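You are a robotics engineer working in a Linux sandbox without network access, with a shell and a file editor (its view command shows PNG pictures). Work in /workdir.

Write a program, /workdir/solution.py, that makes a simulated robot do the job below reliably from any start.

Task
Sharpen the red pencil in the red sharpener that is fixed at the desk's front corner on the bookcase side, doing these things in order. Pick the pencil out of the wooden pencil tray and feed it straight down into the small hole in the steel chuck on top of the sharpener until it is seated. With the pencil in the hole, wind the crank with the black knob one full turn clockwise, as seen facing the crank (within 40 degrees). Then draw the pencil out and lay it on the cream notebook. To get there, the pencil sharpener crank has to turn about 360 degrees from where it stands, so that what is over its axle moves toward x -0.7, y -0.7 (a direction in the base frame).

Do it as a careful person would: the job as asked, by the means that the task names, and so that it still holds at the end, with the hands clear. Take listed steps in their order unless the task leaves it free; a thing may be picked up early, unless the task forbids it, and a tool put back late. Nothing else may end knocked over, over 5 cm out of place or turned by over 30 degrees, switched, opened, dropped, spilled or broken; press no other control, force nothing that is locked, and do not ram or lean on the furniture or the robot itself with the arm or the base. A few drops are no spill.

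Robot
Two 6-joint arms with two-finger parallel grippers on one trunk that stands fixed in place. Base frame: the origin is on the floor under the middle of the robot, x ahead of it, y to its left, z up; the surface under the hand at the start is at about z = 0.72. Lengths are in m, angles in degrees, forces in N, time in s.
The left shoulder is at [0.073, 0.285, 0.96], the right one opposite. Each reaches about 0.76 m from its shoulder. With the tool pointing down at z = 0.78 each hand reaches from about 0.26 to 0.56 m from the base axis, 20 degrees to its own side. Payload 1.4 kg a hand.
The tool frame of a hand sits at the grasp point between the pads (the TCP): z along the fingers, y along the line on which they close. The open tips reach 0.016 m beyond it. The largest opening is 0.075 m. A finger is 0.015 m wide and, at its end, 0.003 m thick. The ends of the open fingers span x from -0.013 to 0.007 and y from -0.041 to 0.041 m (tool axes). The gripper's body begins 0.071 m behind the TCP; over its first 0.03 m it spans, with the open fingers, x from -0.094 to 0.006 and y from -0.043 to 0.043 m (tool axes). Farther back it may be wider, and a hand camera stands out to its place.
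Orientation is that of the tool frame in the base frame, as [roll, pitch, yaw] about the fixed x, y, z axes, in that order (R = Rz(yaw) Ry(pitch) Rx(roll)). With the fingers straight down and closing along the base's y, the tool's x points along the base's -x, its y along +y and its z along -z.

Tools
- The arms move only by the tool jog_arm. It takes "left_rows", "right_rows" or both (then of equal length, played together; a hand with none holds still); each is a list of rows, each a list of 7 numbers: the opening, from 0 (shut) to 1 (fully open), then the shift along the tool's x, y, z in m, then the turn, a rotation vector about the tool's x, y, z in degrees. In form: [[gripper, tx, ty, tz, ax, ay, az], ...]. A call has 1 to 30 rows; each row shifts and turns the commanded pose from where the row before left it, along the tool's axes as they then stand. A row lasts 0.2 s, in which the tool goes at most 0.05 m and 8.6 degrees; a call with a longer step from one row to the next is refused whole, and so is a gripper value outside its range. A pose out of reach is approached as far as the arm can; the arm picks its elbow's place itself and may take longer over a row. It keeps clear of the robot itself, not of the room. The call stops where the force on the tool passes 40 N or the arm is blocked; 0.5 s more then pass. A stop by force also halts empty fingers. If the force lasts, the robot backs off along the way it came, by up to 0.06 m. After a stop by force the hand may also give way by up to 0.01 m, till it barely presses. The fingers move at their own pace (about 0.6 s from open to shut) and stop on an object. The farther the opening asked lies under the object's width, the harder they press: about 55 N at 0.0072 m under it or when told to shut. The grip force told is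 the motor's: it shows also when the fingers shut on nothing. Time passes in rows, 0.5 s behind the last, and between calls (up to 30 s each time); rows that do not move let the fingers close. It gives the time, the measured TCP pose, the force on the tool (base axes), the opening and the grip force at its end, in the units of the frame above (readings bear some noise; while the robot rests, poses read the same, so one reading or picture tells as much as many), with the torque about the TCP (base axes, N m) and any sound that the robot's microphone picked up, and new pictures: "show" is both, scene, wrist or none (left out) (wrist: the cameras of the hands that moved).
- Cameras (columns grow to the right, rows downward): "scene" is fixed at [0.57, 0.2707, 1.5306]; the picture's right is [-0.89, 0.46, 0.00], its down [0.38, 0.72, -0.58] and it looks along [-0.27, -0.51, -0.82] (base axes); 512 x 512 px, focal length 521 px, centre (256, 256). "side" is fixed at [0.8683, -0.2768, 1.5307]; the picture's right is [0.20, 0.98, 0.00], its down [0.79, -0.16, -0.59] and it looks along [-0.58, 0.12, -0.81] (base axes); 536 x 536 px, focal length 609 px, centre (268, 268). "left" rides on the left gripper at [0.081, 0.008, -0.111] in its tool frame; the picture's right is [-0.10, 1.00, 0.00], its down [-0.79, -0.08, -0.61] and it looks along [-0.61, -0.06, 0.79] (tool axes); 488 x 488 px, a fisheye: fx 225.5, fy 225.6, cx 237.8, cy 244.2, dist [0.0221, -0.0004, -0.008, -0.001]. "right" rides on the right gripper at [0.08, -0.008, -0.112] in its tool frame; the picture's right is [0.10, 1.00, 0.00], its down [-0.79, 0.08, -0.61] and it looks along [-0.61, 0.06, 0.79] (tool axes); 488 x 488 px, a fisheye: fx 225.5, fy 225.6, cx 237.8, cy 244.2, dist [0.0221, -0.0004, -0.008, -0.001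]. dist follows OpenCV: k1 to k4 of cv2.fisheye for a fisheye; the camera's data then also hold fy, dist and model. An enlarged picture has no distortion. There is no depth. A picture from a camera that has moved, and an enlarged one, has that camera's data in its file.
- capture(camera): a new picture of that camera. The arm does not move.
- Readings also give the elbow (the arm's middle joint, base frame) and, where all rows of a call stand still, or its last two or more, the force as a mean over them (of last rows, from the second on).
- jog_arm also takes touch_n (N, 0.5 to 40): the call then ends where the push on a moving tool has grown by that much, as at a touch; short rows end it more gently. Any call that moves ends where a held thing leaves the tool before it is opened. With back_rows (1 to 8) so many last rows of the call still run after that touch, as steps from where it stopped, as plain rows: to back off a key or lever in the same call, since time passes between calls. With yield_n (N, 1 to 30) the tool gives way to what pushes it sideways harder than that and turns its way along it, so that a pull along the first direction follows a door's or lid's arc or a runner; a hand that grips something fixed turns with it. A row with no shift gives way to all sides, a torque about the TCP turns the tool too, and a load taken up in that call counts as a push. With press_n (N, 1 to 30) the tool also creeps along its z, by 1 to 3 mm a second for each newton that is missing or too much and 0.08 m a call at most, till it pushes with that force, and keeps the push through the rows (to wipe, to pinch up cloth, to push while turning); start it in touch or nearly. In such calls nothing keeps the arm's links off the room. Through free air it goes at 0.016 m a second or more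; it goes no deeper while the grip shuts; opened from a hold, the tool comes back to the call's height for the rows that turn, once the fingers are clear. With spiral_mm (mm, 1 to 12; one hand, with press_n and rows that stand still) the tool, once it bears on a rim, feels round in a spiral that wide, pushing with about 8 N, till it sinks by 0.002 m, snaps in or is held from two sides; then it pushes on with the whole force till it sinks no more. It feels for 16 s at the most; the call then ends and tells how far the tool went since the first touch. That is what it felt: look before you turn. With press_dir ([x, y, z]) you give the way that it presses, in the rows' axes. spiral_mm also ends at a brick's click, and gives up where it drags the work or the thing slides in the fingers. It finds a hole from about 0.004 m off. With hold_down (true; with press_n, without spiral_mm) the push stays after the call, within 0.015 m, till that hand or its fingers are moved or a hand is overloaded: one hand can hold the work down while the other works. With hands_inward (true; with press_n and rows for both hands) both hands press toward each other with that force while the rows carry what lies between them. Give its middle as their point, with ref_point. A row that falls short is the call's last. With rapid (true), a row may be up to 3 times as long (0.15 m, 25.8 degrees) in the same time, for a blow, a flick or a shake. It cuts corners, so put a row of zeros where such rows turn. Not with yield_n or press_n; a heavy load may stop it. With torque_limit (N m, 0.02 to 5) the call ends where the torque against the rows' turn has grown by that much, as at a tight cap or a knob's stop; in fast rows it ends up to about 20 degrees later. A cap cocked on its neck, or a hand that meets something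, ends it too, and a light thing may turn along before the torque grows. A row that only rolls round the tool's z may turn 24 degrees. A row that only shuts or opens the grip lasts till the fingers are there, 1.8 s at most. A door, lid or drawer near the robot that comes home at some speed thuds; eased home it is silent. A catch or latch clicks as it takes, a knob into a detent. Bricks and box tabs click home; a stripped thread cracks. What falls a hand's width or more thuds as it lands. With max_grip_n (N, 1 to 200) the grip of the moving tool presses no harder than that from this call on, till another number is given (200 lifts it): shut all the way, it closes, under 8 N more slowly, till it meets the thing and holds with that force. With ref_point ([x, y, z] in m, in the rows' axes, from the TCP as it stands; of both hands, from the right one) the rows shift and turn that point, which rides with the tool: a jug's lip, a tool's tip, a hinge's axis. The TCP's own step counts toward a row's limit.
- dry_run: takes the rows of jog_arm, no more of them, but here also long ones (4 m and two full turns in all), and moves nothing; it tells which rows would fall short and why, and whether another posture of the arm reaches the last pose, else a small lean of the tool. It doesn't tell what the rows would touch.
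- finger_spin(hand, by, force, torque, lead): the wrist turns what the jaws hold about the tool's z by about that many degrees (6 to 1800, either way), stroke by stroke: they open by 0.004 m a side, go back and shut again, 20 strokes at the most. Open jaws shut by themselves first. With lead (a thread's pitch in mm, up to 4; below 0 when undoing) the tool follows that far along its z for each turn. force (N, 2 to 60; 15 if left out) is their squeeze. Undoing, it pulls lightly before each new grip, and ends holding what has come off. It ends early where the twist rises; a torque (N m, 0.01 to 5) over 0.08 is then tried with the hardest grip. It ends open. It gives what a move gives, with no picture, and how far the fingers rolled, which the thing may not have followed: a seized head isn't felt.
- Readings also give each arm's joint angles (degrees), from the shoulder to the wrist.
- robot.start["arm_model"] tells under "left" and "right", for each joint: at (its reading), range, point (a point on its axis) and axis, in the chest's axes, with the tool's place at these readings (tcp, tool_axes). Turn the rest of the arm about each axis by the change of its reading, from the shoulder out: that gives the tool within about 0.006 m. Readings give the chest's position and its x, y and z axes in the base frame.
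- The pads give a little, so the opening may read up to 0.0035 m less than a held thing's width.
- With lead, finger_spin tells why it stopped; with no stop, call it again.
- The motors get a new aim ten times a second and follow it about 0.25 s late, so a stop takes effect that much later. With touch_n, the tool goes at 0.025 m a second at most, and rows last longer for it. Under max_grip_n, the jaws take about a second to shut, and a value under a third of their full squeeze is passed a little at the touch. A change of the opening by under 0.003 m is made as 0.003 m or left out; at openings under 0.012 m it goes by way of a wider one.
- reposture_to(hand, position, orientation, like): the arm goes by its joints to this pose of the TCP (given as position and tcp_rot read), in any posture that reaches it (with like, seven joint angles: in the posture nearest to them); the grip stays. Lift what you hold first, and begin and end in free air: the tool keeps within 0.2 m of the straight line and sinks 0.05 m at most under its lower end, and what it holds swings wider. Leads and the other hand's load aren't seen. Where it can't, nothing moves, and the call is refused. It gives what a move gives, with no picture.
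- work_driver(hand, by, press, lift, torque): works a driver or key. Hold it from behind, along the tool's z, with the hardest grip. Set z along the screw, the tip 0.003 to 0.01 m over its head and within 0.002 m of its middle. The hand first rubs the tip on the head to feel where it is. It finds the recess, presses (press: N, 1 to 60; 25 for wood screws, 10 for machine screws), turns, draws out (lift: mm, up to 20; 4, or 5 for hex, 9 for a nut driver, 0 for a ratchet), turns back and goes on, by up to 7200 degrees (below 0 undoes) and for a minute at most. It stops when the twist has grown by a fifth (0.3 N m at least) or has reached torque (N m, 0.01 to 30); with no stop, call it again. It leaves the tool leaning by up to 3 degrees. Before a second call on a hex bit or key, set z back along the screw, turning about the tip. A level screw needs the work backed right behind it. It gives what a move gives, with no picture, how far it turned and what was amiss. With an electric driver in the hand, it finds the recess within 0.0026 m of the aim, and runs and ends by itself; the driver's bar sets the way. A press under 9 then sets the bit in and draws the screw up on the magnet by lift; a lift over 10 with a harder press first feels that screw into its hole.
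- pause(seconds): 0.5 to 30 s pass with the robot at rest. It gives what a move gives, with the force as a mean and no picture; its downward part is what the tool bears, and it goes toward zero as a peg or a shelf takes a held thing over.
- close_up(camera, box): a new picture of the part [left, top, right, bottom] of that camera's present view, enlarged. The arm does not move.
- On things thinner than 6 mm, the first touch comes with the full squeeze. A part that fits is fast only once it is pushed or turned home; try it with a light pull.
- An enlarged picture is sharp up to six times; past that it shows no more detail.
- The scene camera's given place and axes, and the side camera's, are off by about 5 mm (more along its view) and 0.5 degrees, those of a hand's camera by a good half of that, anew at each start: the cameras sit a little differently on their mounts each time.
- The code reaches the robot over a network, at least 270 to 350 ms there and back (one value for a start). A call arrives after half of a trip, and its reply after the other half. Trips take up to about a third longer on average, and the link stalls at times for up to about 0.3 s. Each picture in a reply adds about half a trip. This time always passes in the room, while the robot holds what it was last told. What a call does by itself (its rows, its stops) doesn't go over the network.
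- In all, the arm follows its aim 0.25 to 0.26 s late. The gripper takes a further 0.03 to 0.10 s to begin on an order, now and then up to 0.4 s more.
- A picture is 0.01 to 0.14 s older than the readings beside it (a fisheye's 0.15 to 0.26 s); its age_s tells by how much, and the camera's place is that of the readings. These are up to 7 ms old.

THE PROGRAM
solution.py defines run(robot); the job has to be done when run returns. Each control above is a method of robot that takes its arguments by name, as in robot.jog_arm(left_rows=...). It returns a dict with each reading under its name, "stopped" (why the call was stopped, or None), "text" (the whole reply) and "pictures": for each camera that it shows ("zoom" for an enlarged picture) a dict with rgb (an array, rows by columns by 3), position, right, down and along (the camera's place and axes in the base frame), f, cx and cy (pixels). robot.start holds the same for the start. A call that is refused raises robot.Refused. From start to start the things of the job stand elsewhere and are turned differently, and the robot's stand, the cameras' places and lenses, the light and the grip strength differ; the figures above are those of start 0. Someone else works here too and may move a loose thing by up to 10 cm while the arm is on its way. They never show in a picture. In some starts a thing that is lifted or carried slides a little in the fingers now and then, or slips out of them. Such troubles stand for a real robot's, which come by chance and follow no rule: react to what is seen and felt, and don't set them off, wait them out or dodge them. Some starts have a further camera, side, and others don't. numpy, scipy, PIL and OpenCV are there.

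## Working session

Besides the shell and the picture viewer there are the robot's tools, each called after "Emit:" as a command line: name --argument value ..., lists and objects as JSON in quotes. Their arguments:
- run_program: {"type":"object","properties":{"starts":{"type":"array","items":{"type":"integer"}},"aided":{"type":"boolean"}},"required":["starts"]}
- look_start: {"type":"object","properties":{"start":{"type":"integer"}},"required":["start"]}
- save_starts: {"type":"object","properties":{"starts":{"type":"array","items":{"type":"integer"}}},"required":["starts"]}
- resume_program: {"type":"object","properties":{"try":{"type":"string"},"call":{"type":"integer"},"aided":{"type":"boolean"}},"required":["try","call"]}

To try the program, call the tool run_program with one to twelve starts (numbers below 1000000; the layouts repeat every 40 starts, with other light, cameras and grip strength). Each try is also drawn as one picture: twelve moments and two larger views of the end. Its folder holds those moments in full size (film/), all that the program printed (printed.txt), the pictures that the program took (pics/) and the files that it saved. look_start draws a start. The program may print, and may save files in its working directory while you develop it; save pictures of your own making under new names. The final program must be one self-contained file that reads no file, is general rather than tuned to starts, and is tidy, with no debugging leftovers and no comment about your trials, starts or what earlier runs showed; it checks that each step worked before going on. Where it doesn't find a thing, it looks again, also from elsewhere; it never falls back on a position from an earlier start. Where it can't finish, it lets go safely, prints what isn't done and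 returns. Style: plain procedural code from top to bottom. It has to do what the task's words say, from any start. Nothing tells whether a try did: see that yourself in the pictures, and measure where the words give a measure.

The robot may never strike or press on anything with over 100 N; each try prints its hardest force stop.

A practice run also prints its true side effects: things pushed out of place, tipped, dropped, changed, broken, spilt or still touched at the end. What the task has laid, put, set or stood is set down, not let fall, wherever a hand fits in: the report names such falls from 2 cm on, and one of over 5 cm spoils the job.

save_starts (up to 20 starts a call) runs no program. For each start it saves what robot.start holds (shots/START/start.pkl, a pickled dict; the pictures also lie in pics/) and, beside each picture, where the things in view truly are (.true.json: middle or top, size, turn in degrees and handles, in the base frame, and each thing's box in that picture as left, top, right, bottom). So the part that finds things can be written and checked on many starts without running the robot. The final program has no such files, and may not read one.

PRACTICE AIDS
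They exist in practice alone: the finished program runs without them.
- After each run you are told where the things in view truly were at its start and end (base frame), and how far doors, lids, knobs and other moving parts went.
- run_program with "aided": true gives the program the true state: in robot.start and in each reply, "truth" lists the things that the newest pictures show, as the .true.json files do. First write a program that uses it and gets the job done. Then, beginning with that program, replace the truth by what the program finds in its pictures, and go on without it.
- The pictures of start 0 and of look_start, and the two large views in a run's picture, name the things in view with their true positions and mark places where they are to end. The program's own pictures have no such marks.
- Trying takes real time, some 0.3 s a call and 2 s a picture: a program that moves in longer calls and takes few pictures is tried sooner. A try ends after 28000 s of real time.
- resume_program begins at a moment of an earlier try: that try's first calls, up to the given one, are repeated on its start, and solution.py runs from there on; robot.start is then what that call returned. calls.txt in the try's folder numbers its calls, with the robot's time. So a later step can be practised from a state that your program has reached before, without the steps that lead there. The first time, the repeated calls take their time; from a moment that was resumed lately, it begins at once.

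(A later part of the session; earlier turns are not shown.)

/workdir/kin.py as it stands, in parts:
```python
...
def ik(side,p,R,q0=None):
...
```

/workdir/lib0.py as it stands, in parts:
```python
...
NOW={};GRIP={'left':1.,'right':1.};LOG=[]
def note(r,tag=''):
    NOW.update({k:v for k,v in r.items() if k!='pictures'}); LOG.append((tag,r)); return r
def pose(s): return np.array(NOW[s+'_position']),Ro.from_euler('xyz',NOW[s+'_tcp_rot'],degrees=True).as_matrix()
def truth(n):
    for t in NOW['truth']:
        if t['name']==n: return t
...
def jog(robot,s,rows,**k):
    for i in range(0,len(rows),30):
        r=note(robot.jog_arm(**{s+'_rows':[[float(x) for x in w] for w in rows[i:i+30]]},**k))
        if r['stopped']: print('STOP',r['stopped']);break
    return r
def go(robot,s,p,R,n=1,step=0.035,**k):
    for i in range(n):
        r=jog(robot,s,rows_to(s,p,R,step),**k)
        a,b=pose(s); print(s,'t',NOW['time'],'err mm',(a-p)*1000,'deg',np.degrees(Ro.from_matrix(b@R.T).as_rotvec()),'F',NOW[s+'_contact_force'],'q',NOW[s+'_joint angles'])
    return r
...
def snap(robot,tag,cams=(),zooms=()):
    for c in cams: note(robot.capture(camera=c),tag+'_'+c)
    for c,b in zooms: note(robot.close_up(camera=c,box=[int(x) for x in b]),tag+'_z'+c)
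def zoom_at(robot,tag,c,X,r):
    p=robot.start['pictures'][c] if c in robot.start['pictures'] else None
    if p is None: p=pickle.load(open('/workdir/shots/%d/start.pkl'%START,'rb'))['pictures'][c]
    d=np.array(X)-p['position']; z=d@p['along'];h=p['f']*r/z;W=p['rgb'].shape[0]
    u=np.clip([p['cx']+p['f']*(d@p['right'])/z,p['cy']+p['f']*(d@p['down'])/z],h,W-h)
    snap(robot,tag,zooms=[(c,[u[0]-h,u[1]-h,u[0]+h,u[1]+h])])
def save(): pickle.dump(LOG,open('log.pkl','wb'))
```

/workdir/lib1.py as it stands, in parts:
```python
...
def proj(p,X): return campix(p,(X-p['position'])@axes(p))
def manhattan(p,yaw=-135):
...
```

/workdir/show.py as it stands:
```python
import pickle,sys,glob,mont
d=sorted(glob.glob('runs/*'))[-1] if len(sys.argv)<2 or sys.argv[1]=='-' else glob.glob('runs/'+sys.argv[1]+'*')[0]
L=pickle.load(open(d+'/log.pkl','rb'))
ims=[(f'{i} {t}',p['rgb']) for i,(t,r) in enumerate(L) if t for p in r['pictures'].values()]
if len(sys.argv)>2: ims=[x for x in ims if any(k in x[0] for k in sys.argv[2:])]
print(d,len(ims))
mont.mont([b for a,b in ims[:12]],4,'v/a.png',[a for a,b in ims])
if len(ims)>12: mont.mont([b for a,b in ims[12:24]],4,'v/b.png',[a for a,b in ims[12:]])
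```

```bash
cd /workdir; cat $(ls -d runs/* | tail -1)/printed.txt | cut -c1-220; python3 show.py
```

```text
left t 2.0 err mm [-1.3252 -3.     -4.299 ] deg [ 0.0795  0.8998 -0.2363] F [4.0, -6.9, 2.4] q [44.6, 18.5, 0.0, 81.9, 49.4, 116.2, 37.2]
B0 orient err [-0.0248 -0.7234 -0.7625]
left t 6.0 err mm [0.2656 2.8686 5.301 ] deg [-0.0239 -1.1586  0.8408] F [-1.5, -1.4, -2.1] q [17.6, 13.6, 0.0, 87.0, 46.3, 65.0, -34.5]
A0 orient err [-0.1427 -1.3811 -0.3068]
right t 9.3 err mm [-2.  -0.4  2.3] deg [ 0.2109 -0.3543 -0.4003] F [-8.2, -0.8, -4.5] q [0.0, 21.9, 0.0, 73.2, 84.6, 89.8, -44.6]
right t 12.1 err mm [ 0.4012 -1.2295  0.5442] deg [-0.5198 -0.013   0.5593] F [4.5, 0.3, 0.5] q [4.8, 50.4, 0.0, 79.1, 29.0, 84.8, -41.6]
hover orient err [-2.1899  1.7611  1.4093]
right t 13.6 err mm [1.9439 3.8328 3.6793] deg [ 0.1371 -0.3103  0.2994] F [2.1, 0.3, 1.8] q [4.6, 51.9, 0.0, 83.2, 20.9, 82.8, -39.3]
right t 14.7 err mm [ 0.5439  1.0328 -0.0207] deg [ 0.0523 -0.107   0.0379] F [-0.4, 0.1, 3.0] q [4.3, 52.2, 0.0, 83.6, 20.4, 82.9, -39.3]
0 [-4.5 -0.6 23.5] [-1.9, -0.6, 1.5]
1 [-4.8 -1.7 21.8] [-1.2, 0.9, 2.2]
2 [-4.8 -1.3 21.5] [-1.3, 0.6, 3.7]
3 [-4.7 -1.7 19.8] [0.2, 0.1, 2.8]
4 [-4.8 -1.9 18.6] [-0.7, 0.1, 2.9]
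5 [-4.7 -1.8 17.7] [-0.2, -0.2, -0.3]
6 [-4.8 -1.8 17.3] [0.4, -0.1, 1.8]
7 [-4.6 -1.8 17. ] [0.0, 0.6, 3.6]
8 [-4.6 -1.8 16.9] [-0.9, 1.0, 2.9]
9 [-4.6 -1.8 16.7] [-1.6, 0.3, 4.2]
10 [-4.5 -1.8 16.7] [-2.2, -0.3, 4.6]
11 [-4.5 -1.8 16.5] [-2.3, 0.3, 4.8]
12 [-4.5 -1.8 16.5] [-3.5, 0.0, 4.9]
13 [-4.4 -1.9 16.3] [-2.7, 0.9, 7.2]
14 [-4.3 -1.9 16.2] [-2.0, 0.1, 5.8]
15 [-4.2 -1.9 16.2] [-2.9, 1.0, 7.2]
16 [-4.2 -1.9 16.1] [-2.1, -1.2, 7.4]
17 [-4.1 -1.9 16. ] [-4.1, 0.2, 8.2]
   pencil {'name': 'pencil', 'centre': [0.574, -0.268, 0.728], 'size': [0.007, 0.008, 0.157], 'yaw': 134.0, 'tilt': 90, 'foot_top_z': [0.723, 0.732]} w 0.0057 51.0
[-1.2, 0.3, 8.0]
right t 38.3 err mm [ -4.   -0.4 -26.7] deg [-0.0672  0.9502 -0.0304] F [8.4, 0.9, -3.3] q [4.2, 52.8, 0.0, 83.6, 20.3, 82.8, -39.0]
right t 40.2 err mm [-3.7 -1.6 -3.2] deg [-0.1033  1.4943  0.0201] F [-0.9, 0.3, -3.1] q [4.3, 34.2, 0.0, 81.3, 41.9, 82.8, -39.0]
   pencil {'name': 'pencil', 'centre': [0.539, -0.271, 0.873], 'size': [0.007, 0.008, 0.157], 'yaw': 137.0, 'tilt': 91, 'foot_top_z': [0.867, 0.879]} w 0.0057 51.2
right t 44.7 err mm [  2.5766 -19.9971   4.8883] deg [-4.7392  2.9768 -0.3705] F [-5.2, -2.7, 4.6] q [30.9, 34.4, 0.0, 127.6, -86.8, 79.1, 1.3]
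ins orient err [-2.522   0.465  -1.1768]
   pencil {'name': 'pencil', 'centre': [0.53, 0.017, 0.972], 'size': [0.007, 0.008, 0.157], 'yaw': 68.0, 'tilt': 9, 'foot_top_z': [0.893, 1.05]} w 0.0057 50.9
right t 46.3 err mm [  3.5552 -19.5196  54.0538] deg [-7.2696  3.4164 -1.4957] F [-3.2, -3.0, 2.8] q [30.9, 34.7, 0.0, 127.3, -86.8, 79.2, 1.3]
right t 47.4 err mm [  4.1552 -17.6196  52.6538] deg [-7.2494  3.4313 -1.4909] F [-2.3, -2.8, 1.8] q [31.1, 35.1, 0.0, 126.9, -86.9, 79.3, 1.3]
   pencil {'name': 'pencil', 'centre': [0.531, 0.019, 0.97], 'size': [0.007, 0.008, 0.157], 'yaw': 69.0, 'tilt': 9, 'foot_top_z': [0.891, 1.048]} w 0.0057 51.3
left t 48.9 err mm [-0.5344  0.4686 -0.099 ] deg [0.0866 0.05   0.    ] F [-6.7, 2.4, -2.5] q [17.7, 14.7, 0.0, 86.4, 47.1, 64.4, -34.9]
A1 orient err [-0.0533 -1.3329 -0.1939]
left t 52.6 err mm [-0.1252  6.8     0.801 ] deg [ 0.4604  0.098  -0.1147] F [-4.8, 7.5, -3.7] q [43.8, 16.8, 0.0, 83.4, 48.8, 116.6, 36.0]
B1 orient err [-0.0315 -0.7545 -0.5745]
   pencil {'name': 'pencil', 'centre': [0.532, 0.018, 0.97], 'size': [0.007, 0.008, 0.157], 'yaw': 68.0, 'tilt': 9, 'foot_top_z': [0.891, 1.048]} w 0.0057 50.9
runs/005_start6 17
```

View /workdir/v/a.png

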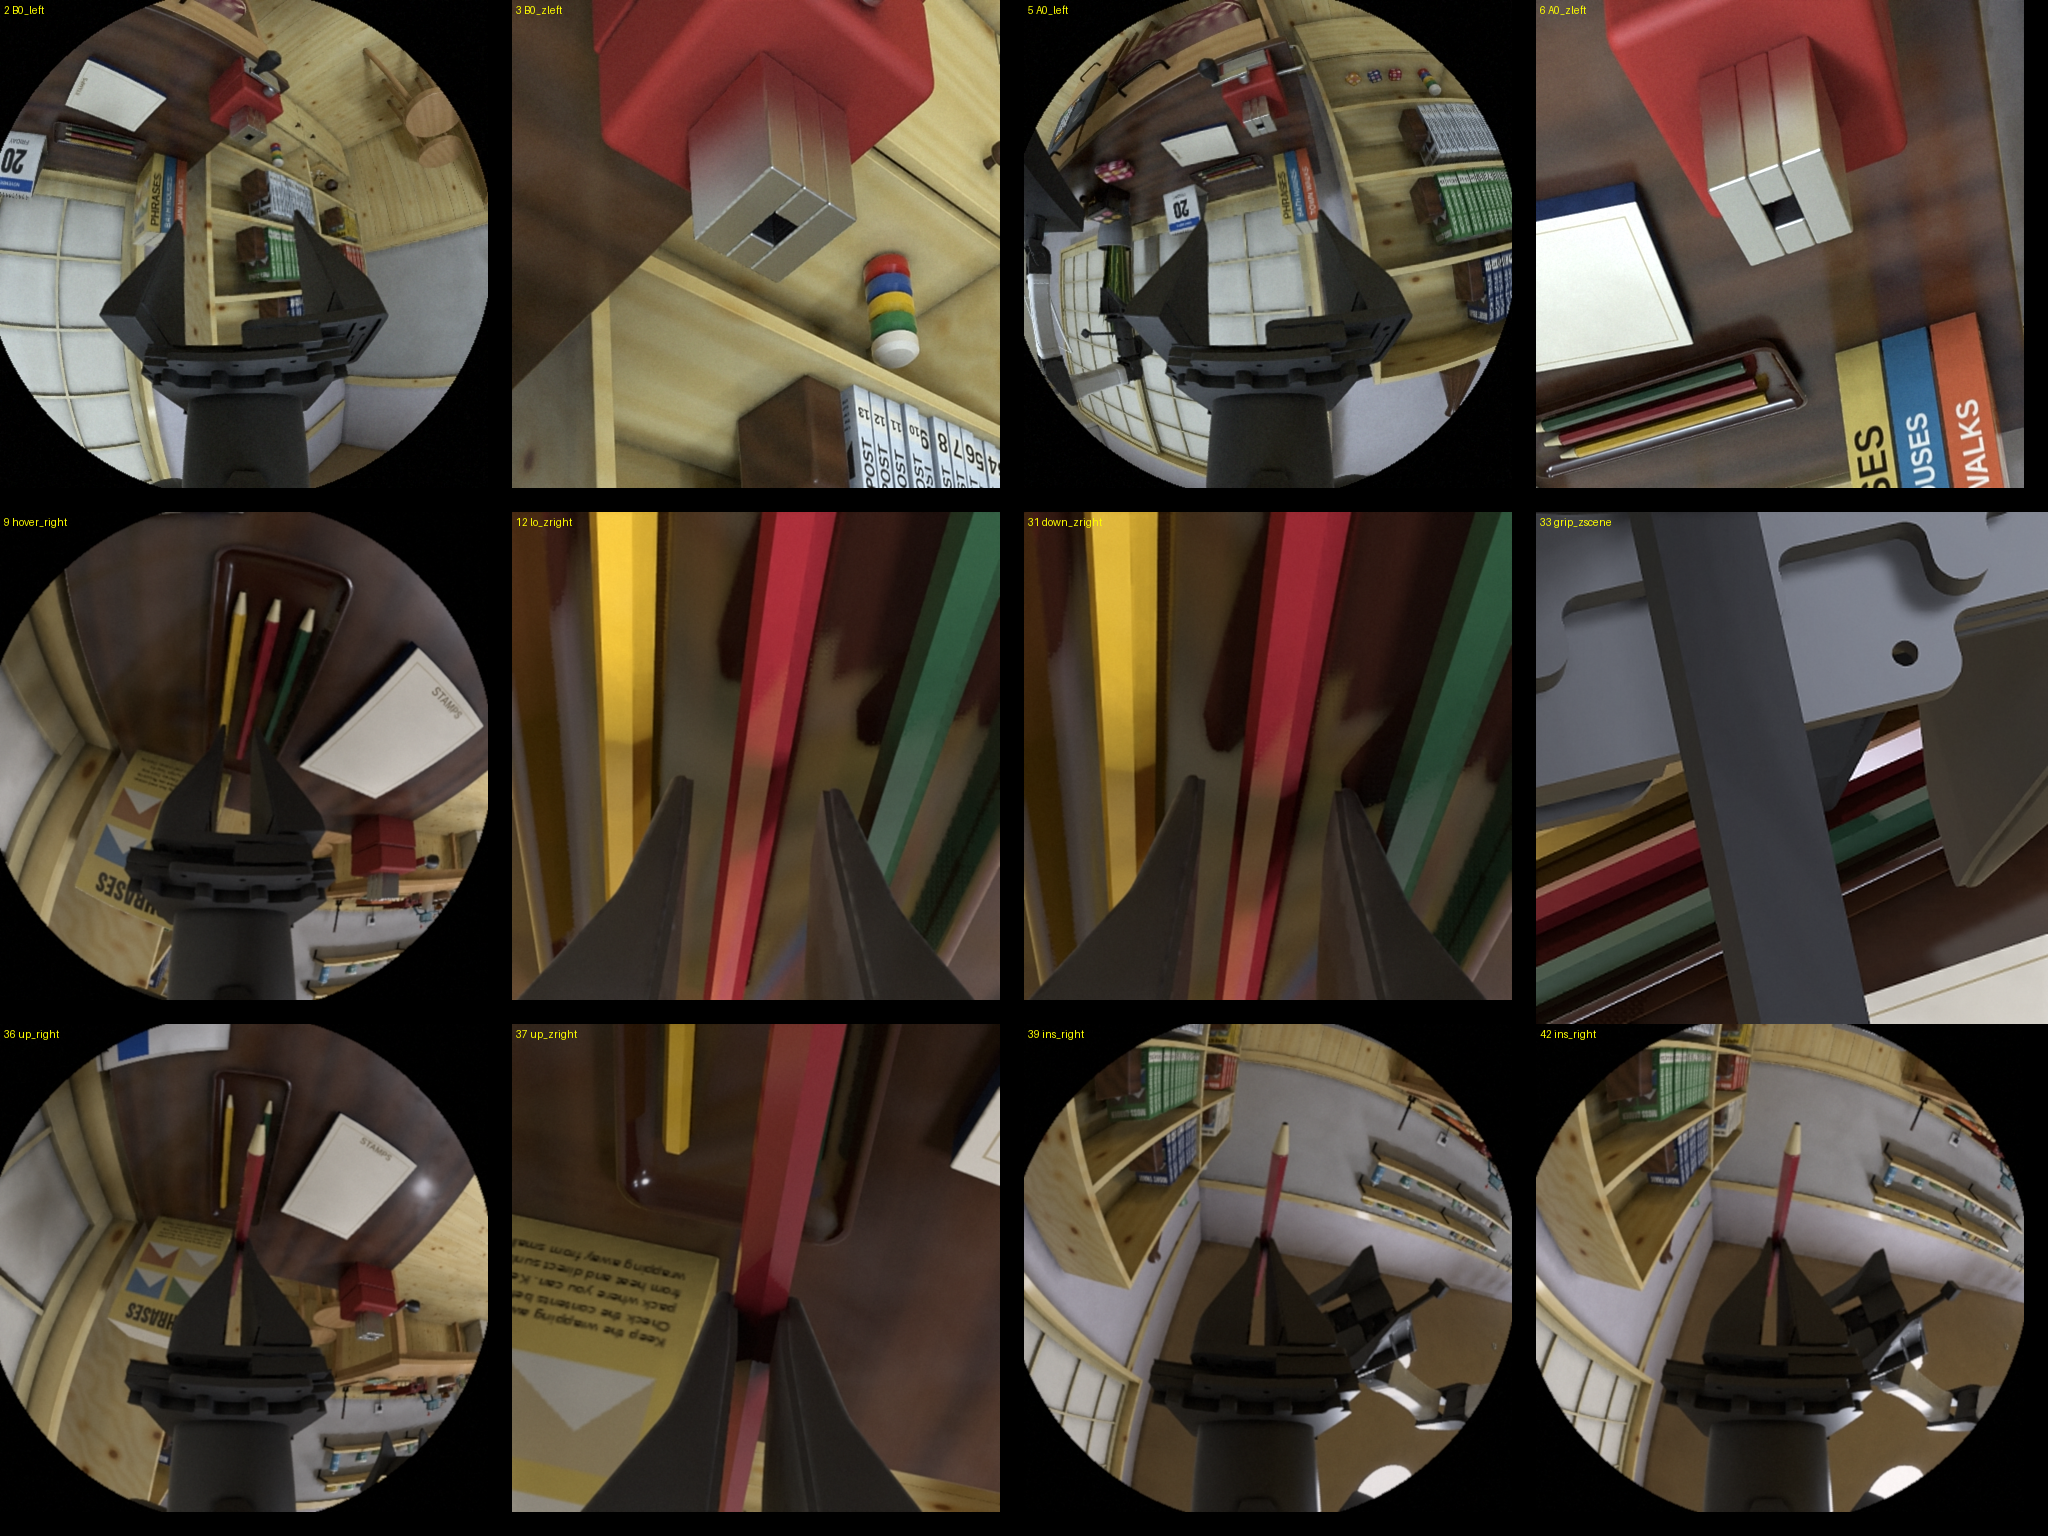

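View /workdir/v/b.png

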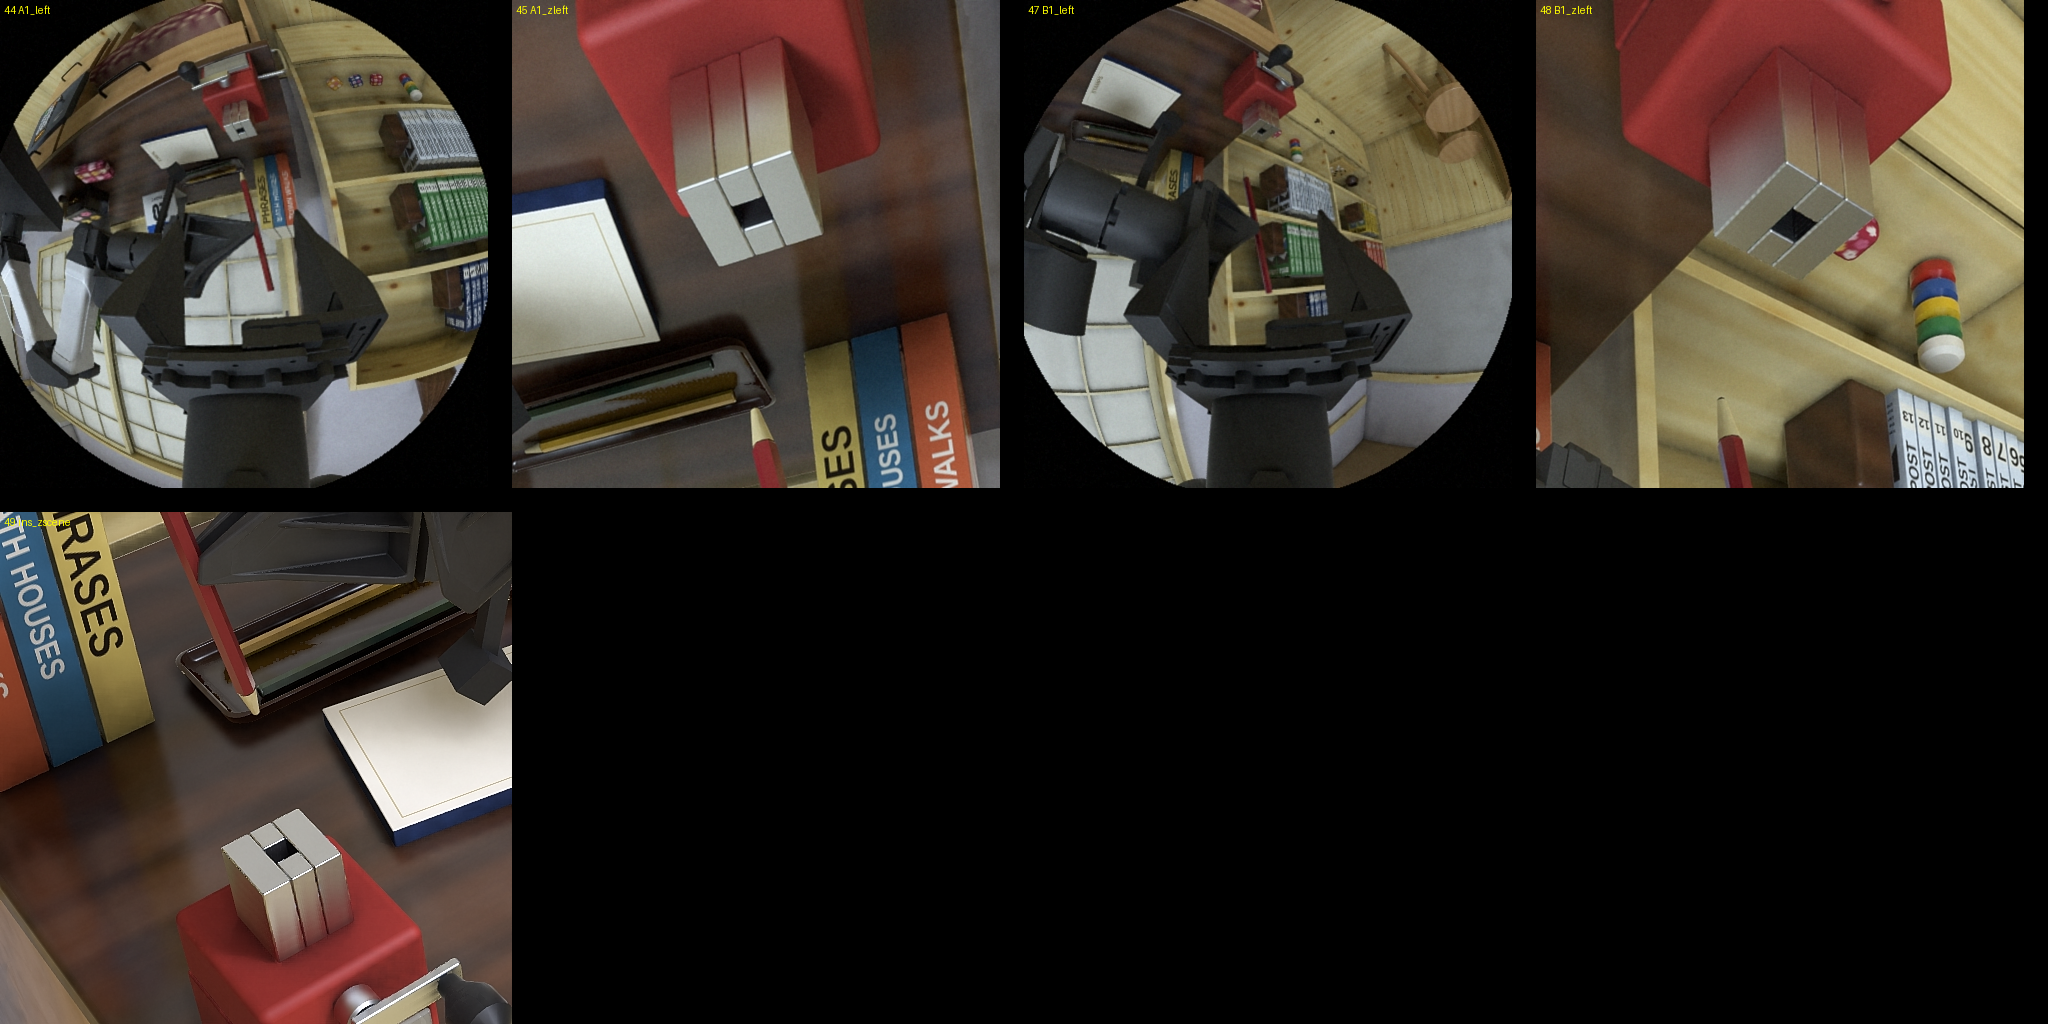

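```bash
cd /workdir; cat > t2.py <<'E'
from kin import *
UP=np.array([0,0,1.])
def frame(x,z): return np.array([x,np.cross(z,x),z]).T
def pitched(az,p):
    h=np.array([np.cos(np.radians(az)),np.sin(np.radians(az)),0]);p=np.radians(p)
    return frame(h*np.sin(p)-UP*np.cos(p),-h*np.cos(p)-UP*np.sin(p))
for H in ([0.481,0],[0.516,-0.035],[0.516,0.035],[0.587,0.035]):
  for z in (0.88,0.91):
    s=''
    for az in (170,190,210,230,250,270,290):
        best=None
        for a in range(-20,41,4):
            R=pitched(az,-a);q,e=ik('right',np.r_[H,z]-R[:,2]*0.014,R,[30,50,0,110,-70,90,0])
            if e<.5 and q[4]>-86: best=a
        s+=f' {az}:{best}'
    print(H,z,s)
E
python3 t2.py
```

```text
[0.481, 0] 0.88  170:0 190:0 210:-4 230:0 250:0 270:0 290:-12
[0.481, 0] 0.91  170:4 190:4 210:0 230:0 250:4 270:4 290:-16
[0.516, -0.035] 0.88  170:4 190:0 210:0 230:0 250:4 270:0 290:None
[0.516, -0.035] 0.91  170:4 190:4 210:0 230:4 250:4 270:0 290:None
[0.516, 0.035] 0.88  170:4 190:4 210:4 230:4 250:4 270:4 290:None
[0.516, 0.035] 0.91  170:8 190:8 210:4 230:4 250:8 270:4 290:None
[0.587, 0.035] 0.88  170:12 190:12 210:8 230:8 250:12 270:8 290:None
[0.587, 0.035] 0.91  170:12 190:12 210:12 230:12 250:12 270:12 290:None
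```

```bash
cd /workdir; cat > t3.py <<'E'
from kin import *
import json,glob,os
UP=np.array([0,0,1.]);U=np.array([-1,-1,0])/2**.5;N=np.array([-1,1,0])/2**.5
L=pickle.load(open('runs/005_start6/log.pkl','rb'))
print(L[40][1]['stopped'],L[40][1]['text'][:700])
for s in range(30):
    T={}
    for f in glob.glob(f'shots/{s}/pics/*.true.json'):
        for t in json.load(open(f))['things']: T.setdefault(t['name'],t)
    H=np.array(T['sharpener hole']['top']);o=f'{s:2d}'
    for n in ('pencil','desk calendar','stamp book','coin purse','guide book','music box'):
        if n in T: d=np.array(T[n]['centre'])-H;o+=f' {n[:6]} {d@U*1000:5.0f} {d@N*1000:5.0f}'
    print(o)
def frame(x,z): return np.array([x,np.cross(z,x),z]).T
def rot(ax,d): return Ro.from_rotvec(np.array(ax)*np.radians(d)).as_matrix()
def pitched(az,p):
    h=np.array([np.cos(np.radians(az)),np.sin(np.radians(az)),0]);p=np.radians(p)
    return frame(h*np.sin(p)-UP*np.cos(p),-h*np.cos(p)-UP*np.sin(p))
for G in ([0.42,-0.14,0.92],[0.45,-0.17,0.90],[0.45,-0.12,0.95]):
  for az in (225,200,180):
    t=np.array([np.cos(np.radians(az)),np.sin(np.radians(az)),0]);n=np.cross(t,UP)
    for a in (10,30):
        R=frame(t,-UP)@rot([0,1,0],-a);print(G,az,'R',a,*[np.round(x) for x in ik('right',np.array(G),R)])
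    for dn in (0,30):
        R=frame(t,-n*np.cos(np.radians(dn))-UP*np.sin(np.radians(dn)))@rot([0,1,0],-30)
        R=frame(t,-n*np.cos(np.radians(dn))-UP*np.sin(np.radians(dn)))@rot([0,1,0],30)
        print('     L',dn,np.round(R[:,2]@t,2),*[np.round(x) for x in ik('left',np.array(G)-t*0.07,R,[40,20,0,120,-20,90,60])])
E
python3 t3.py
```

```text
None time: 46.3
left_position: [0.4581, 0.124, 1.0143]
left_tcp_rot: [178.5, 40.7, 119.6]
left_contact_force: [-2.4, -0.2, -1.0]
left_torque: [0.01, -0.06, 0.05]
left_gripper_width: 0.075
left_finger_force: 0.0
left_joint angles: [17.5, 13.7, 0.0, 86.8, 46.4, 64.9, -34.7]
left_elbow: [0.139, 0.2749, 1.216]
right_position: [0.51, 0.0067, 0.9813]
right_tcp_rot: [-6.0, 75.3, 35.9]
right_contact_force: [-3.2, -3.0, 2.8]
right_torque: [-0.04, 0.03, 0.06]
right_gripper_width: 0.0057
right_finger_force: 51.1
right_joint angles: [30.9, 34.7, 0.0, 127.3, -86.8, 79.2, 1.3]
right_elbow: [0.2061, -0.2131, 1.177]
right hand out of reach, approached as far as the arm can: row 1 (row 1: joint 4 at its end (1 is
 0 pencil   218  -281 desk c   410  -351 stamp    191  -100 coin p   410   -65 music    560  -156
 1 pencil   177  -255 desk c   368  -325 stamp    153  -119 coin p   410   -65 guide     30  -325 music    561  -155
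 2 pencil   159  -255 desk c   351  -325 stamp    229  -112 coin p   410   -65 music    559  -155
 3 pencil   170  -255 desk c   362  -325 stamp    173  -102 coin p   410   -65 music    560  -154
 4 pencil   165  -255 desk c   357  -325 stamp    235   -95 coin p   410   -65 music    559  -155
 5 pencil   173  -255 desk c   365  -325 stamp    221  -107 coin p   410   -65 music    560  -156
 6 pencil   174  -255 desk c   366  -325 stamp    175  -127 coin p   410   -65 music    559  -155
 7 pencil   185  -255 desk c   377  -325 stamp    170  -103 coin p   410   -65 guide     30  -325 music    559  -155
 8 pencil   244  -255 desk c   436  -325 stamp    203  -108 coin p   410   -65 music    560  -156
 9 pencil   192  -255 desk c   383  -325 stamp    156   -95 coin p   410   -65 music    561  -155
10 pencil   192  -255 desk c   384  -325 stamp    197   -97 coin p   410   -65 music    560  -154
11 pencil   161  -255 desk c   352  -325 stamp    226  -110 coin p   410   -65 music    560  -156
12 pencil   187  -255 desk c   379  -325 stamp    192  -120 coin p   410   -65 music    559  -155
13 pencil   161  -255 desk c   351  -325 stamp    144  -111 coin p   410   -65 music    559  -155
14 pencil   189  -255 desk c   380  -325 stamp    179  -104 coin p   410   -65 music    561  -155
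15 pencil   171  -255 desk c   363  -325 stamp    174  -115 coin p   410   -65 music    561  -155
16 pencil   185  -255 desk c   376  -325 stamp    181  -130 coin p   410   -65 music    560  -156
17 pencil   177  -255 desk c   368  -325 stamp    169  -103 coin p   410   -65 music    560  -154
18 pencil   218  -247 desk c   410  -317 stamp    177   -99 coin p   410   -65 music    559  -155
19 pencil   218  -282 desk c   410  -352 stamp    263  -113 coin p   410   -65 music    560  -154
20 pencil   218  -269 desk c   409  -339 stamp    218  -109 coin p   410   -65 music    559  -155
21 pencil   177  -255 desk c   368  -325 stamp    204  -108 coin p   410   -65 music    561  -155
22 pencil   218  -276 desk c   410  -346 stamp    250  -126 coin p   410   -65 music    560  -156
23 pencil   168  -255 desk c   360  -325 stamp    226  -112 coin p   410   -65 music    559  -155
24 pencil   190  -255 desk c   381  -325 stamp    200  -121 coin p   410   -65 music    559  -155
25 pencil   200  -255 desk c   392  -325 stamp    242   -98 coin p   410   -65 music    559  -155
26 pencil   162  -255 desk c   354  -325 stamp    138  -100 coin p   410   -65 music    561  -155
27 pencil   218  -291 desk c   410  -361 stamp    159  -100 coin p   410   -65 music    561  -155
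28 pencil   185  -255 desk c   375  -325 stamp    251  -104 coin p   410   -65 music    559  -155
29 pencil   179  -255 desk c   371  -325 stamp    153  -105 coin p   410   -65 music    559  -155
[0.42, -0.14, 0.92] 225 R 10 [ 25.  28.   0.  82.  60.  87. -20.] 0.0
[0.42, -0.14, 0.92] 225 R 30 [ 21.  12.   0. 107.  33.  78. -21.] 0.0
     L 0 0.5 [ 28.  54.   0. 102. -65.  43.  90.] 0.0
     L 30 0.5 [29. 43.  0. 90. -7. 46. 79.] 0.0
[0.42, -0.14, 0.92] 200 R 10 [24. 28.  0. 82. 60. 91.  4.] 0.0
[0.42, -0.14, 0.92] 200 R 30 [ 24.  11.   0. 109.  30.  92.   4.] 0.0
     L 0 0.5 [ 28.  71.   0.  63. -44.  18.  90.] 0.0
     L 30 0.5 [29. 81.  0. 14. 55. 30. 50.] 5.0
[0.42, -0.14, 0.92] 180 R 10 [23. 28.  0. 82. 61. 94. 23.] 0.0
[0.42, -0.14, 0.92] 180 R 30 [ 27.  12.   0. 107.  34. 103.  24.] 0.0
     L 0 0.5 [ 30.  94.   0.  14. -14.   4.  86.] 21.0
     L 30 0.5 [31. 82.  0. 14. 54. 25. 43.] 63.0
[0.45, -0.17, 0.9] 225 R 10 [ 19.  33.   0.  80.  59.  86. -25.] 0.0
[0.45, -0.17, 0.9] 225 R 30 [ 15.  17.   0. 105.  31.  76. -26.] 0.0
     L 0 0.5 [ 30.  63.   0.  87. -60.  45.  90.] 0.0
     L 30 0.5 [30. 54.  0. 76. -4. 47. 80.] 0.0
[0.45, -0.17, 0.9] 200 R 10 [18. 33.  0. 80. 58. 90. -1.] 0.0
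[0.45, -0.17, 0.9] 200 R 30 [ 18.  16.   0. 108.  27.  89.  -2.] 0.0
     L 0 0.5 [ 29.  89.   0.  29. -28.  19.  90.] 0.0
     L 30 0.5 [30. 84.  0. 14. 41. 32. 60.] 26.0
[0.45, -0.17, 0.9] 180 R 10 [18. 33.  0. 80. 58. 93. 18.] 0.0
[0.45, -0.17, 0.9] 180 R 30 [ 21.  16.   0. 106.  29. 100.  18.] 0.0
     L 0 0.5 [ 31.  95.   0.  14. -14.  10.  85.] 53.0
     L 30 0.5 [32. 86.  0. 14. 39. 26. 54.] 83.0
[0.45, -0.12, 0.95] 225 R 10 [ 25.  37.   0.  61.  72.  87. -19.] 0.0
[0.45, -0.12, 0.95] 225 R 30 [ 22.  18.   0.  92.  41.  79. -20.] 0.0
     L 0 0.5 [ 24.  51.   0.  96. -58.  39.  90.] 0.0
     L 30 0.5 [25. 44.  0. 81.  4. 43. 76.] 0.0
[0.45, -0.12, 0.95] 200 R 10 [25. 37.  0. 61. 72. 91.  5.] 0.0
[0.45, -0.12, 0.95] 200 R 30 [25. 17.  0. 94. 39. 93.  5.] 0.0
     L 0 0.5 [ 24.  72.   0.  53. -35.  14.  90.] 0.0
     L 30 0.5 [26. 78.  0. 14. 54. 29. 51.] 21.0
[0.45, -0.12, 0.95] 180 R 10 [24. 37.  0. 61. 73. 94. 24.] 0.0
[0.45, -0.12, 0.95] 180 R 30 [ 28.  19.   0.  92.  43. 103.  24.] 0.0
     L 0 0.5 [ 27.  91.   0.  14. -14.   3.  89.] 33.0
     L 30 0.5 [28. 80.  0. 14. 53. 23. 46.] 78.0
```

```bash
cd /workdir; cat > e3.py <<'E'
def run(robot):
    note(robot.start)
    try: main(robot)
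    finally: save()
def err(robot,s,tag):
    r=note(robot.capture(camera=s),tag+'_'+s); E=manhattan(r['pictures'][s])[0]; print(tag,'orient err',np.degrees(Ro.from_matrix(E).as_rotvec())); return E,r['pictures'][s]
def pitched(az,p):
    h=np.array([np.cos(np.radians(az)),np.sin(np.radians(az)),0]);p=np.radians(p)
    return frame(h*np.sin(p)-UP*np.cos(p),-h*np.cos(p)-UP*np.sin(p))
def look(robot,s,X,tag,h=40):
    E,p=err(robot,s,tag)
    u=np.clip(proj(p,X),h,488-h);snap(robot,tag,zooms=[(s,[u[0]-h,u[1]-h,u[0]+h,u[1]+h])]);return E
def view(robot,s,H,az,el,tag,d=0.29):
    R=pitched(az,el+10);h=np.array([np.cos(np.radians(az)),np.sin(np.radians(az)),0])
    c=H+d*(h*np.cos(np.radians(el))+UP*np.sin(np.radians(el)))
    go(robot,s,c-R@[0.081,0.0,-0.111],R)
    return look(robot,s,H+[0,0,0.015],tag)
def pen(robot):
    t=truth('pencil');print('   pencil',t,'w',NOW['right_gripper_width'],NOW['right_finger_force'],NOW['left_gripper_width'],NOW['left_finger_force']);return t
def grip(robot,s,g,**k):
    GRIP[s]=g;jog(robot,s,[[g,0,0,0,0,0,0]],**k);print('grip',s,NOW[s+'_gripper_width'],NOW[s+'_finger_force'],NOW[s+'_contact_force'])
def main(robot):
    P=np.array(truth('pencil')['centre']);H=np.array(truth('sharpener hole')['top'])+[0,0,0.04]
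    K=np.array(truth('pencil sharpener crank')['handles'][0]);B=np.array(truth('stamp book')['centre'])
    a=25;G=P+U*0.03
    R=frame(U,-UP)@rot([0,1,0],-a);TIP=np.array([0.005,0,0.016])
    GRIP['right']=0.23
    go(robot,'right',np.r_[0.40,-0.33,1.0],frame(U,-UP))
    go(robot,'right',G-R@TIP+[0,0,0.04],R)
    E,p=err(robot,'right','hover');R=E.T@R
    go(robot,'right',G-R@TIP+[0,0,0.012],R,2)
    snap(robot,'lo',zooms=[('right',[190,160,290,260])])
    r=jog(robot,'right',[[GRIP['right'],*(R.T@[0,0,-0.003]),0,0,0]]*12,touch_n=6);print((pose('right')[0]+R@TIP-G)*1000,NOW['right_contact_force'],NOW['time'])
    grip(robot,'right',0)
    p,R=pose('right');go(robot,'right',p+[0,0,0.03],R,step=0.01)
    G=np.array([0.42,-0.14,0.90]);R=E.T@frame(U,-UP)@rot([0,1,0],-a)
    go(robot,'right',G-R@TIP,R,2)
    snap(robot,'up',['right'],zooms=[('right',[190,160,290,260])]);pen(robot)
    RL=frame(U,-N*np.cos(np.radians(25))-UP*np.sin(np.radians(25)))@rot([0,1,0],30)
    GL=G-U*0.07;GRIP['left']=0.6
    go(robot,'left',GL-RL[:,2]*0.09,RL)
    EL,p=err(robot,'left','pre');RL=EL.T@RL
    go(robot,'left',GL,RL,2)
    snap(robot,'ho',['left','right'],zooms=[('left',[140,100,340,300])]);zoom_at(robot,'ho','scene',G,0.15);pen(robot)
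    grip(robot,'left',0);pen(robot);grip(robot,'right',0.4)
    p,R=pose('right');go(robot,'right',p-R[:,2]*0.07,R)
    snap(robot,'got',['left']);pen(robot)
    RI=pitched(135,30)
    go(robot,'left',H+[0,0,0.1185+0.05],RI)
    EL,p=err(robot,'left','ins');RI=EL.T@RI
    go(robot,'left',H+[0,0,0.1185+0.02],RI)
    ER=view(robot,'right',H,240,38,'R0')
    for i in range(4):
        t=pen(robot);c=np.array(t['centre']);p,R=pose('left')
        d=H-c;d[2]=H[2]+0.008-t['foot_top_z'][0]
        go(robot,'left',p+d,RI);snap(robot,'',['right'])
    look(robot,'left',H+[0,0,0.015],'L1',60);look(robot,'right',H+[0,0,0.015],'R1');pen(robot)
    r=jog(robot,'left',[[0,*(RI.T@[0,0,-0.004]),0,0,0]]*20,touch_n=8);print(pose('left')[0],NOW['left_contact_force'],NOW['time'])
    snap(robot,'seat',['right']);pen(robot)
    grip(robot,'left',0.5);snap(robot,'free',['right','left']);pen(robot)
    p,R=pose('left');go(robot,'left',p+N*0.1,R)
    RK=EL.T@pitched(135,30)
    go(robot,'left',K+N*0.07+[0,0,0.02],RK)
    EL=look(robot,'left',K,'knob',60);RK=EL.T@pitched(135,30)
    go(robot,'left',K+N*0.007,RK,2)
    snap(robot,'knob2',['left']);zoom_at(robot,'knob','scene',K,0.08)
    grip(robot,'left',0,max_grip_n=25)
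    R=pose('left')[1]
    for k in range(8):
        an=np.radians(np.linspace(45*k,45*k+45,6));pts=0.035*(np.outer(np.cos(an),U)-np.outer(np.sin(an),UP))
        jog(robot,'left',[[0,*(R.T@EL.T@d),0,0,0] for d in np.diff(pts,axis=0)]);snap(robot,'',['left'])
        d=pose('left')[0]-K+U*0.035
        print(k,truth('pencil sharpener crank')['now'],np.array([d@U,d@N,d[2]])*1000,NOW['left_contact_force'],NOW['left_torque'],NOW['left_gripper_width'],NOW['left_finger_force'])
    grip(robot,'left',0.6,max_grip_n=200)
    p,R=pose('left');go(robot,'left',p+N*0.08,R);snap(robot,'after',['left']);pen(robot)
E
cat lib0.py lib1.py e3.py > solution.py
```

```text
(no output)
```

Emit:
run_program --starts '[6]' --aided true

```text
start 6: the program ran to its end; ended at 88 s after 76 calls; force stops 0; side effects: none; picture: runs/006_start6/film.png
truly, at the start (base frame, m): pencil middle [0.573, -0.268, 0.728], turned -135.0 degrees; sharpener hole top [0.516, 0.035, 0.802], turned -135.0 degrees; pencil sharpener crank middle [0.449, 0.067, 0.786], turned to 0.0 degrees (shut 0.0, open 360.0); stamp book middle [0.482, -0.178, 0.726], turned 124.0 degrees; music box lid middle [0.228, -0.468, 0.796], turned to -0.0 degrees (shut 0.0, open 100.0); alarm clock hour button middle [0.119, -0.552, 0.782], slid to -0.0 (shut 0.0, open 0.002); music box crank middle [0.166, -0.427, 0.758], turned to 0.1 degrees (shut 0.0, open 360.0); music box middle [0.23, -0.47, 0.755], turned -135.0 degrees; alarm clock minute button middle [0.091, -0.57, 0.782], slid to -0.0 (shut 0.0, open 0.002); snake plant middle [0.219, -0.686, 0.97], turned 45.0 degrees; alarm switch middle [0.058, -0.592, 0.787], slid to 0.0 (shut 0.0, open 0.016); alarm clock middle [0.081, -0.576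, 0.75], turned -147.0 degrees; shavings drawer middle [0.504, 0.047, 0.74], slid to 0.0 (shut 0.0, open 0.051); coin purse middle [0.272, -0.301, 0.733]; desk calendar middle [0.487, -0.453, 0.785], turned -135.0 degrees; receipt drawer middle [0.125, -0.496, 0.626], slid to 0.0 (shut 0.0, open 0.296)
truly, at the end (base frame, m): pencil middle [0.518, 0.035, 0.881], turned 18.0 degrees; sharpener hole top [0.516, 0.035, 0.802], turned -135.0 degrees; pencil sharpener crank middle [0.449, 0.067, 0.788], turned to -4.2 degrees (shut 0.0, open 360.0); stamp book middle [0.482, -0.178, 0.726], turned 124.0 degrees; shavings drawer middle [0.504, 0.047, 0.74], slid to 0.0 (shut 0.0, open 0.051); pencil middle [0.559, -0.254, 0.728], turned -135.0 degrees; guide book middle [0.725, -0.216, 0.815], turned -135.0 degrees; letter drawer middle [0.437, -0.182, 0.624], slid to 0.0 (shut 0.0, open 0.296); guide book middle [0.746, -0.195, 0.815], turned -135.0 degrees; pencil tray middle [0.572, -0.27, 0.726], turned 45.0 degrees; guide book middle [0.767, -0.173, 0.815], turned -135.0 degrees; pencil middle [0.587, -0.283, 0.728], turned -135.0 degrees; coin purse middle [0.272, -0.301, 0.733]
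truly, parts that move: pencil sharpener crank turns from 0 (shut) to 360 (open) degrees: 0 at the start, -26.2 to 43.8 on the way, -4.2 at the end; music box lid turns from 0 (shut) to 100 (open) degrees: -0 at the start, -0 to -0 on the way, -0 at the end; alarm clock hour button slides from 0 (shut) to 2 (open) mm: -0 at the start, -0 to -0 on the way, -0 at the end; music box crank turns from 0 (shut) to 360 (open) degrees: 0.1 at the start, 0.1 to 0.1 on the way, 0.1 at the end; alarm clock minute button slides from 0 (shut) to 2 (open) mm: -0 at the start, -0 to -0 on the way, -0 at the end; alarm switch slides from 0 (shut) to 16 (open) mm: 0 at the start, 0 to 0 on the way, 0 at the end; shavings drawer slides from 0 (shut) to 51 (open) mm: 0 at the start, 0 to 0 on the way, 0 at the end; receipt drawer slides from 0 (shut) to 296 (open) mm: 0 at the start, 0 to 0 on the way, 0 at the end
 orient err [ 0.1336 -0.9787 -0.5066]
R1 orient err [-2.9508  0.1996  0.8135]
   pencil {'name': 'pencil', 'centre': [0.516, 0.035, 0.929], 'size': [0.007, 0.008, 0.157], 'yaw': 18.0, 'tilt': 1, 'foot_top_z': [0.85, 1.007]} w 0.0306 0.1 0.007 51.8
STOP stopped in row 17 (left hand): the force on the tool changed by as much as was asked; the commanded pose now lies on the row's line, as far along as the tool got
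[0.5161 0.0398 0.9237] [-1.6, 1.0, -0.8] 52.2
   pencil {'name': 'pencil', 'centre': [0.518, 0.035, 0.881], 'size': [0.007, 0.008, 0.157], 'yaw': 18.0, 'tilt': 0, 'foot_top_z': [0.802, 0.959]} w 0.0306 0.2 0.007 51.5
grip left 0.038 0.0 [-0.9, -0.4, -0.9]
   pencil {'name': 'pencil', 'centre': [0.518, 0.035, 0.881], 'size': [0.007, 0.008, 0.157], 'yaw': 18.0, 'tilt': 0, 'foot_top_z': [0.802, 0.959]} w 0.0306 0.1 0.038 0.0
left t 57.0 err mm [ 0.9107 -0.8107 -0.4   ] deg [0.5728 0.9723 0.1681] F [4.8, -2.3, 0.1] q [19.0, 5.5, 0.0, 130.9, -12.9, 67.8, -13.0]
left t 58.7 err mm [0.4975 1.8025 4.    ] deg [-0.0949 -0.4213 -0.5039] F [1.4, 0.0, 3.9] q [21.5, 19.6, 0.0, 154.3, -51.4, 69.6, -11.9]
knob orient err [ 0.1515 -1.2752 -0.0572]
left t 61.1 err mm [-1.3503  1.3503 -0.7   ] deg [-0.1241 -0.0347  0.232 ] F [-2.3, 1.7, 0.2] q [26.2, 32.5, 0.0, 140.3, -50.6, 73.6, -8.8]
left t 62.2 err mm [ 0.7497 -0.1497  0.6   ] deg [-0.2235 -0.2155  0.2179] F [-2.4, 1.4, 1.9] q [26.3, 32.5, 0.0, 139.7, -50.3, 73.7, -8.7]
grip left 0.0237 25.6 [-1.0, 0.5, 1.4]
0 24.6 [ 28.9189   7.0711 -19.9   ] [-7.3, 1.2, 5.8] [0.04, -0.31, 0.33] 0.0238 25.7
1 43.4 [ 20.5043   6.5761 -33.2   ] [-8.3, -1.1, 4.7] [0.09, -0.39, 0.46] 0.0241 27.1
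2 43.8 [ 18.8073   6.1518 -33.8   ] [-5.7, -10.0, 0.4] [0.15, -0.33, 0.52] 0.0248 27.3
3 37.7 [ 20.4336   6.6468 -28.6   ] [3.8, -18.6, -11.5] [0.2, -0.02, 0.42] 0.025 28.0
4 -4.5 [26.3733  7.4953  3.8   ] [1.7, -12.5, -10.8] [-0.14, 0.12, 0.14] 0.0252 25.3
5 -26.2 [24.6762  8.3439 21.6   ] [3.7, -6.1, -4.3] [0.0, 0.18, 0.18] 0.0244 21.2
6 -24.6 [29.2017  8.7681 20.6   ] [0.9, 1.2, 1.3] [0.03, 0.15, -0.02] 0.0237 23.3
7 -4.3 [34.1515  8.4853  5.    ] [-6.2, 5.5, 8.8] [0.12, -0.18, 0.04] 0.0237 22.7
grip left 0.0447 0.1 [-1.0, 1.0, -0.4]
left t 87.3 err mm [-1.2315 -3.5685 -9.8   ] deg [0.821  1.4203 0.6011] F [2.0, -2.3, -4.0] q [20.8, 26.3, 0.0, 157.0, -58.9, 69.3, -11.9]
   pencil {'name': 'pencil', 'centre': [0.518, 0.035, 0.881], 'size': [0.007, 0.008, 0.157], 'yaw': 18.0, 'tilt': 0, 'foot_top_z': [0.802, 0.959]} w 0.0306 0.1 0.0447 0.0
```

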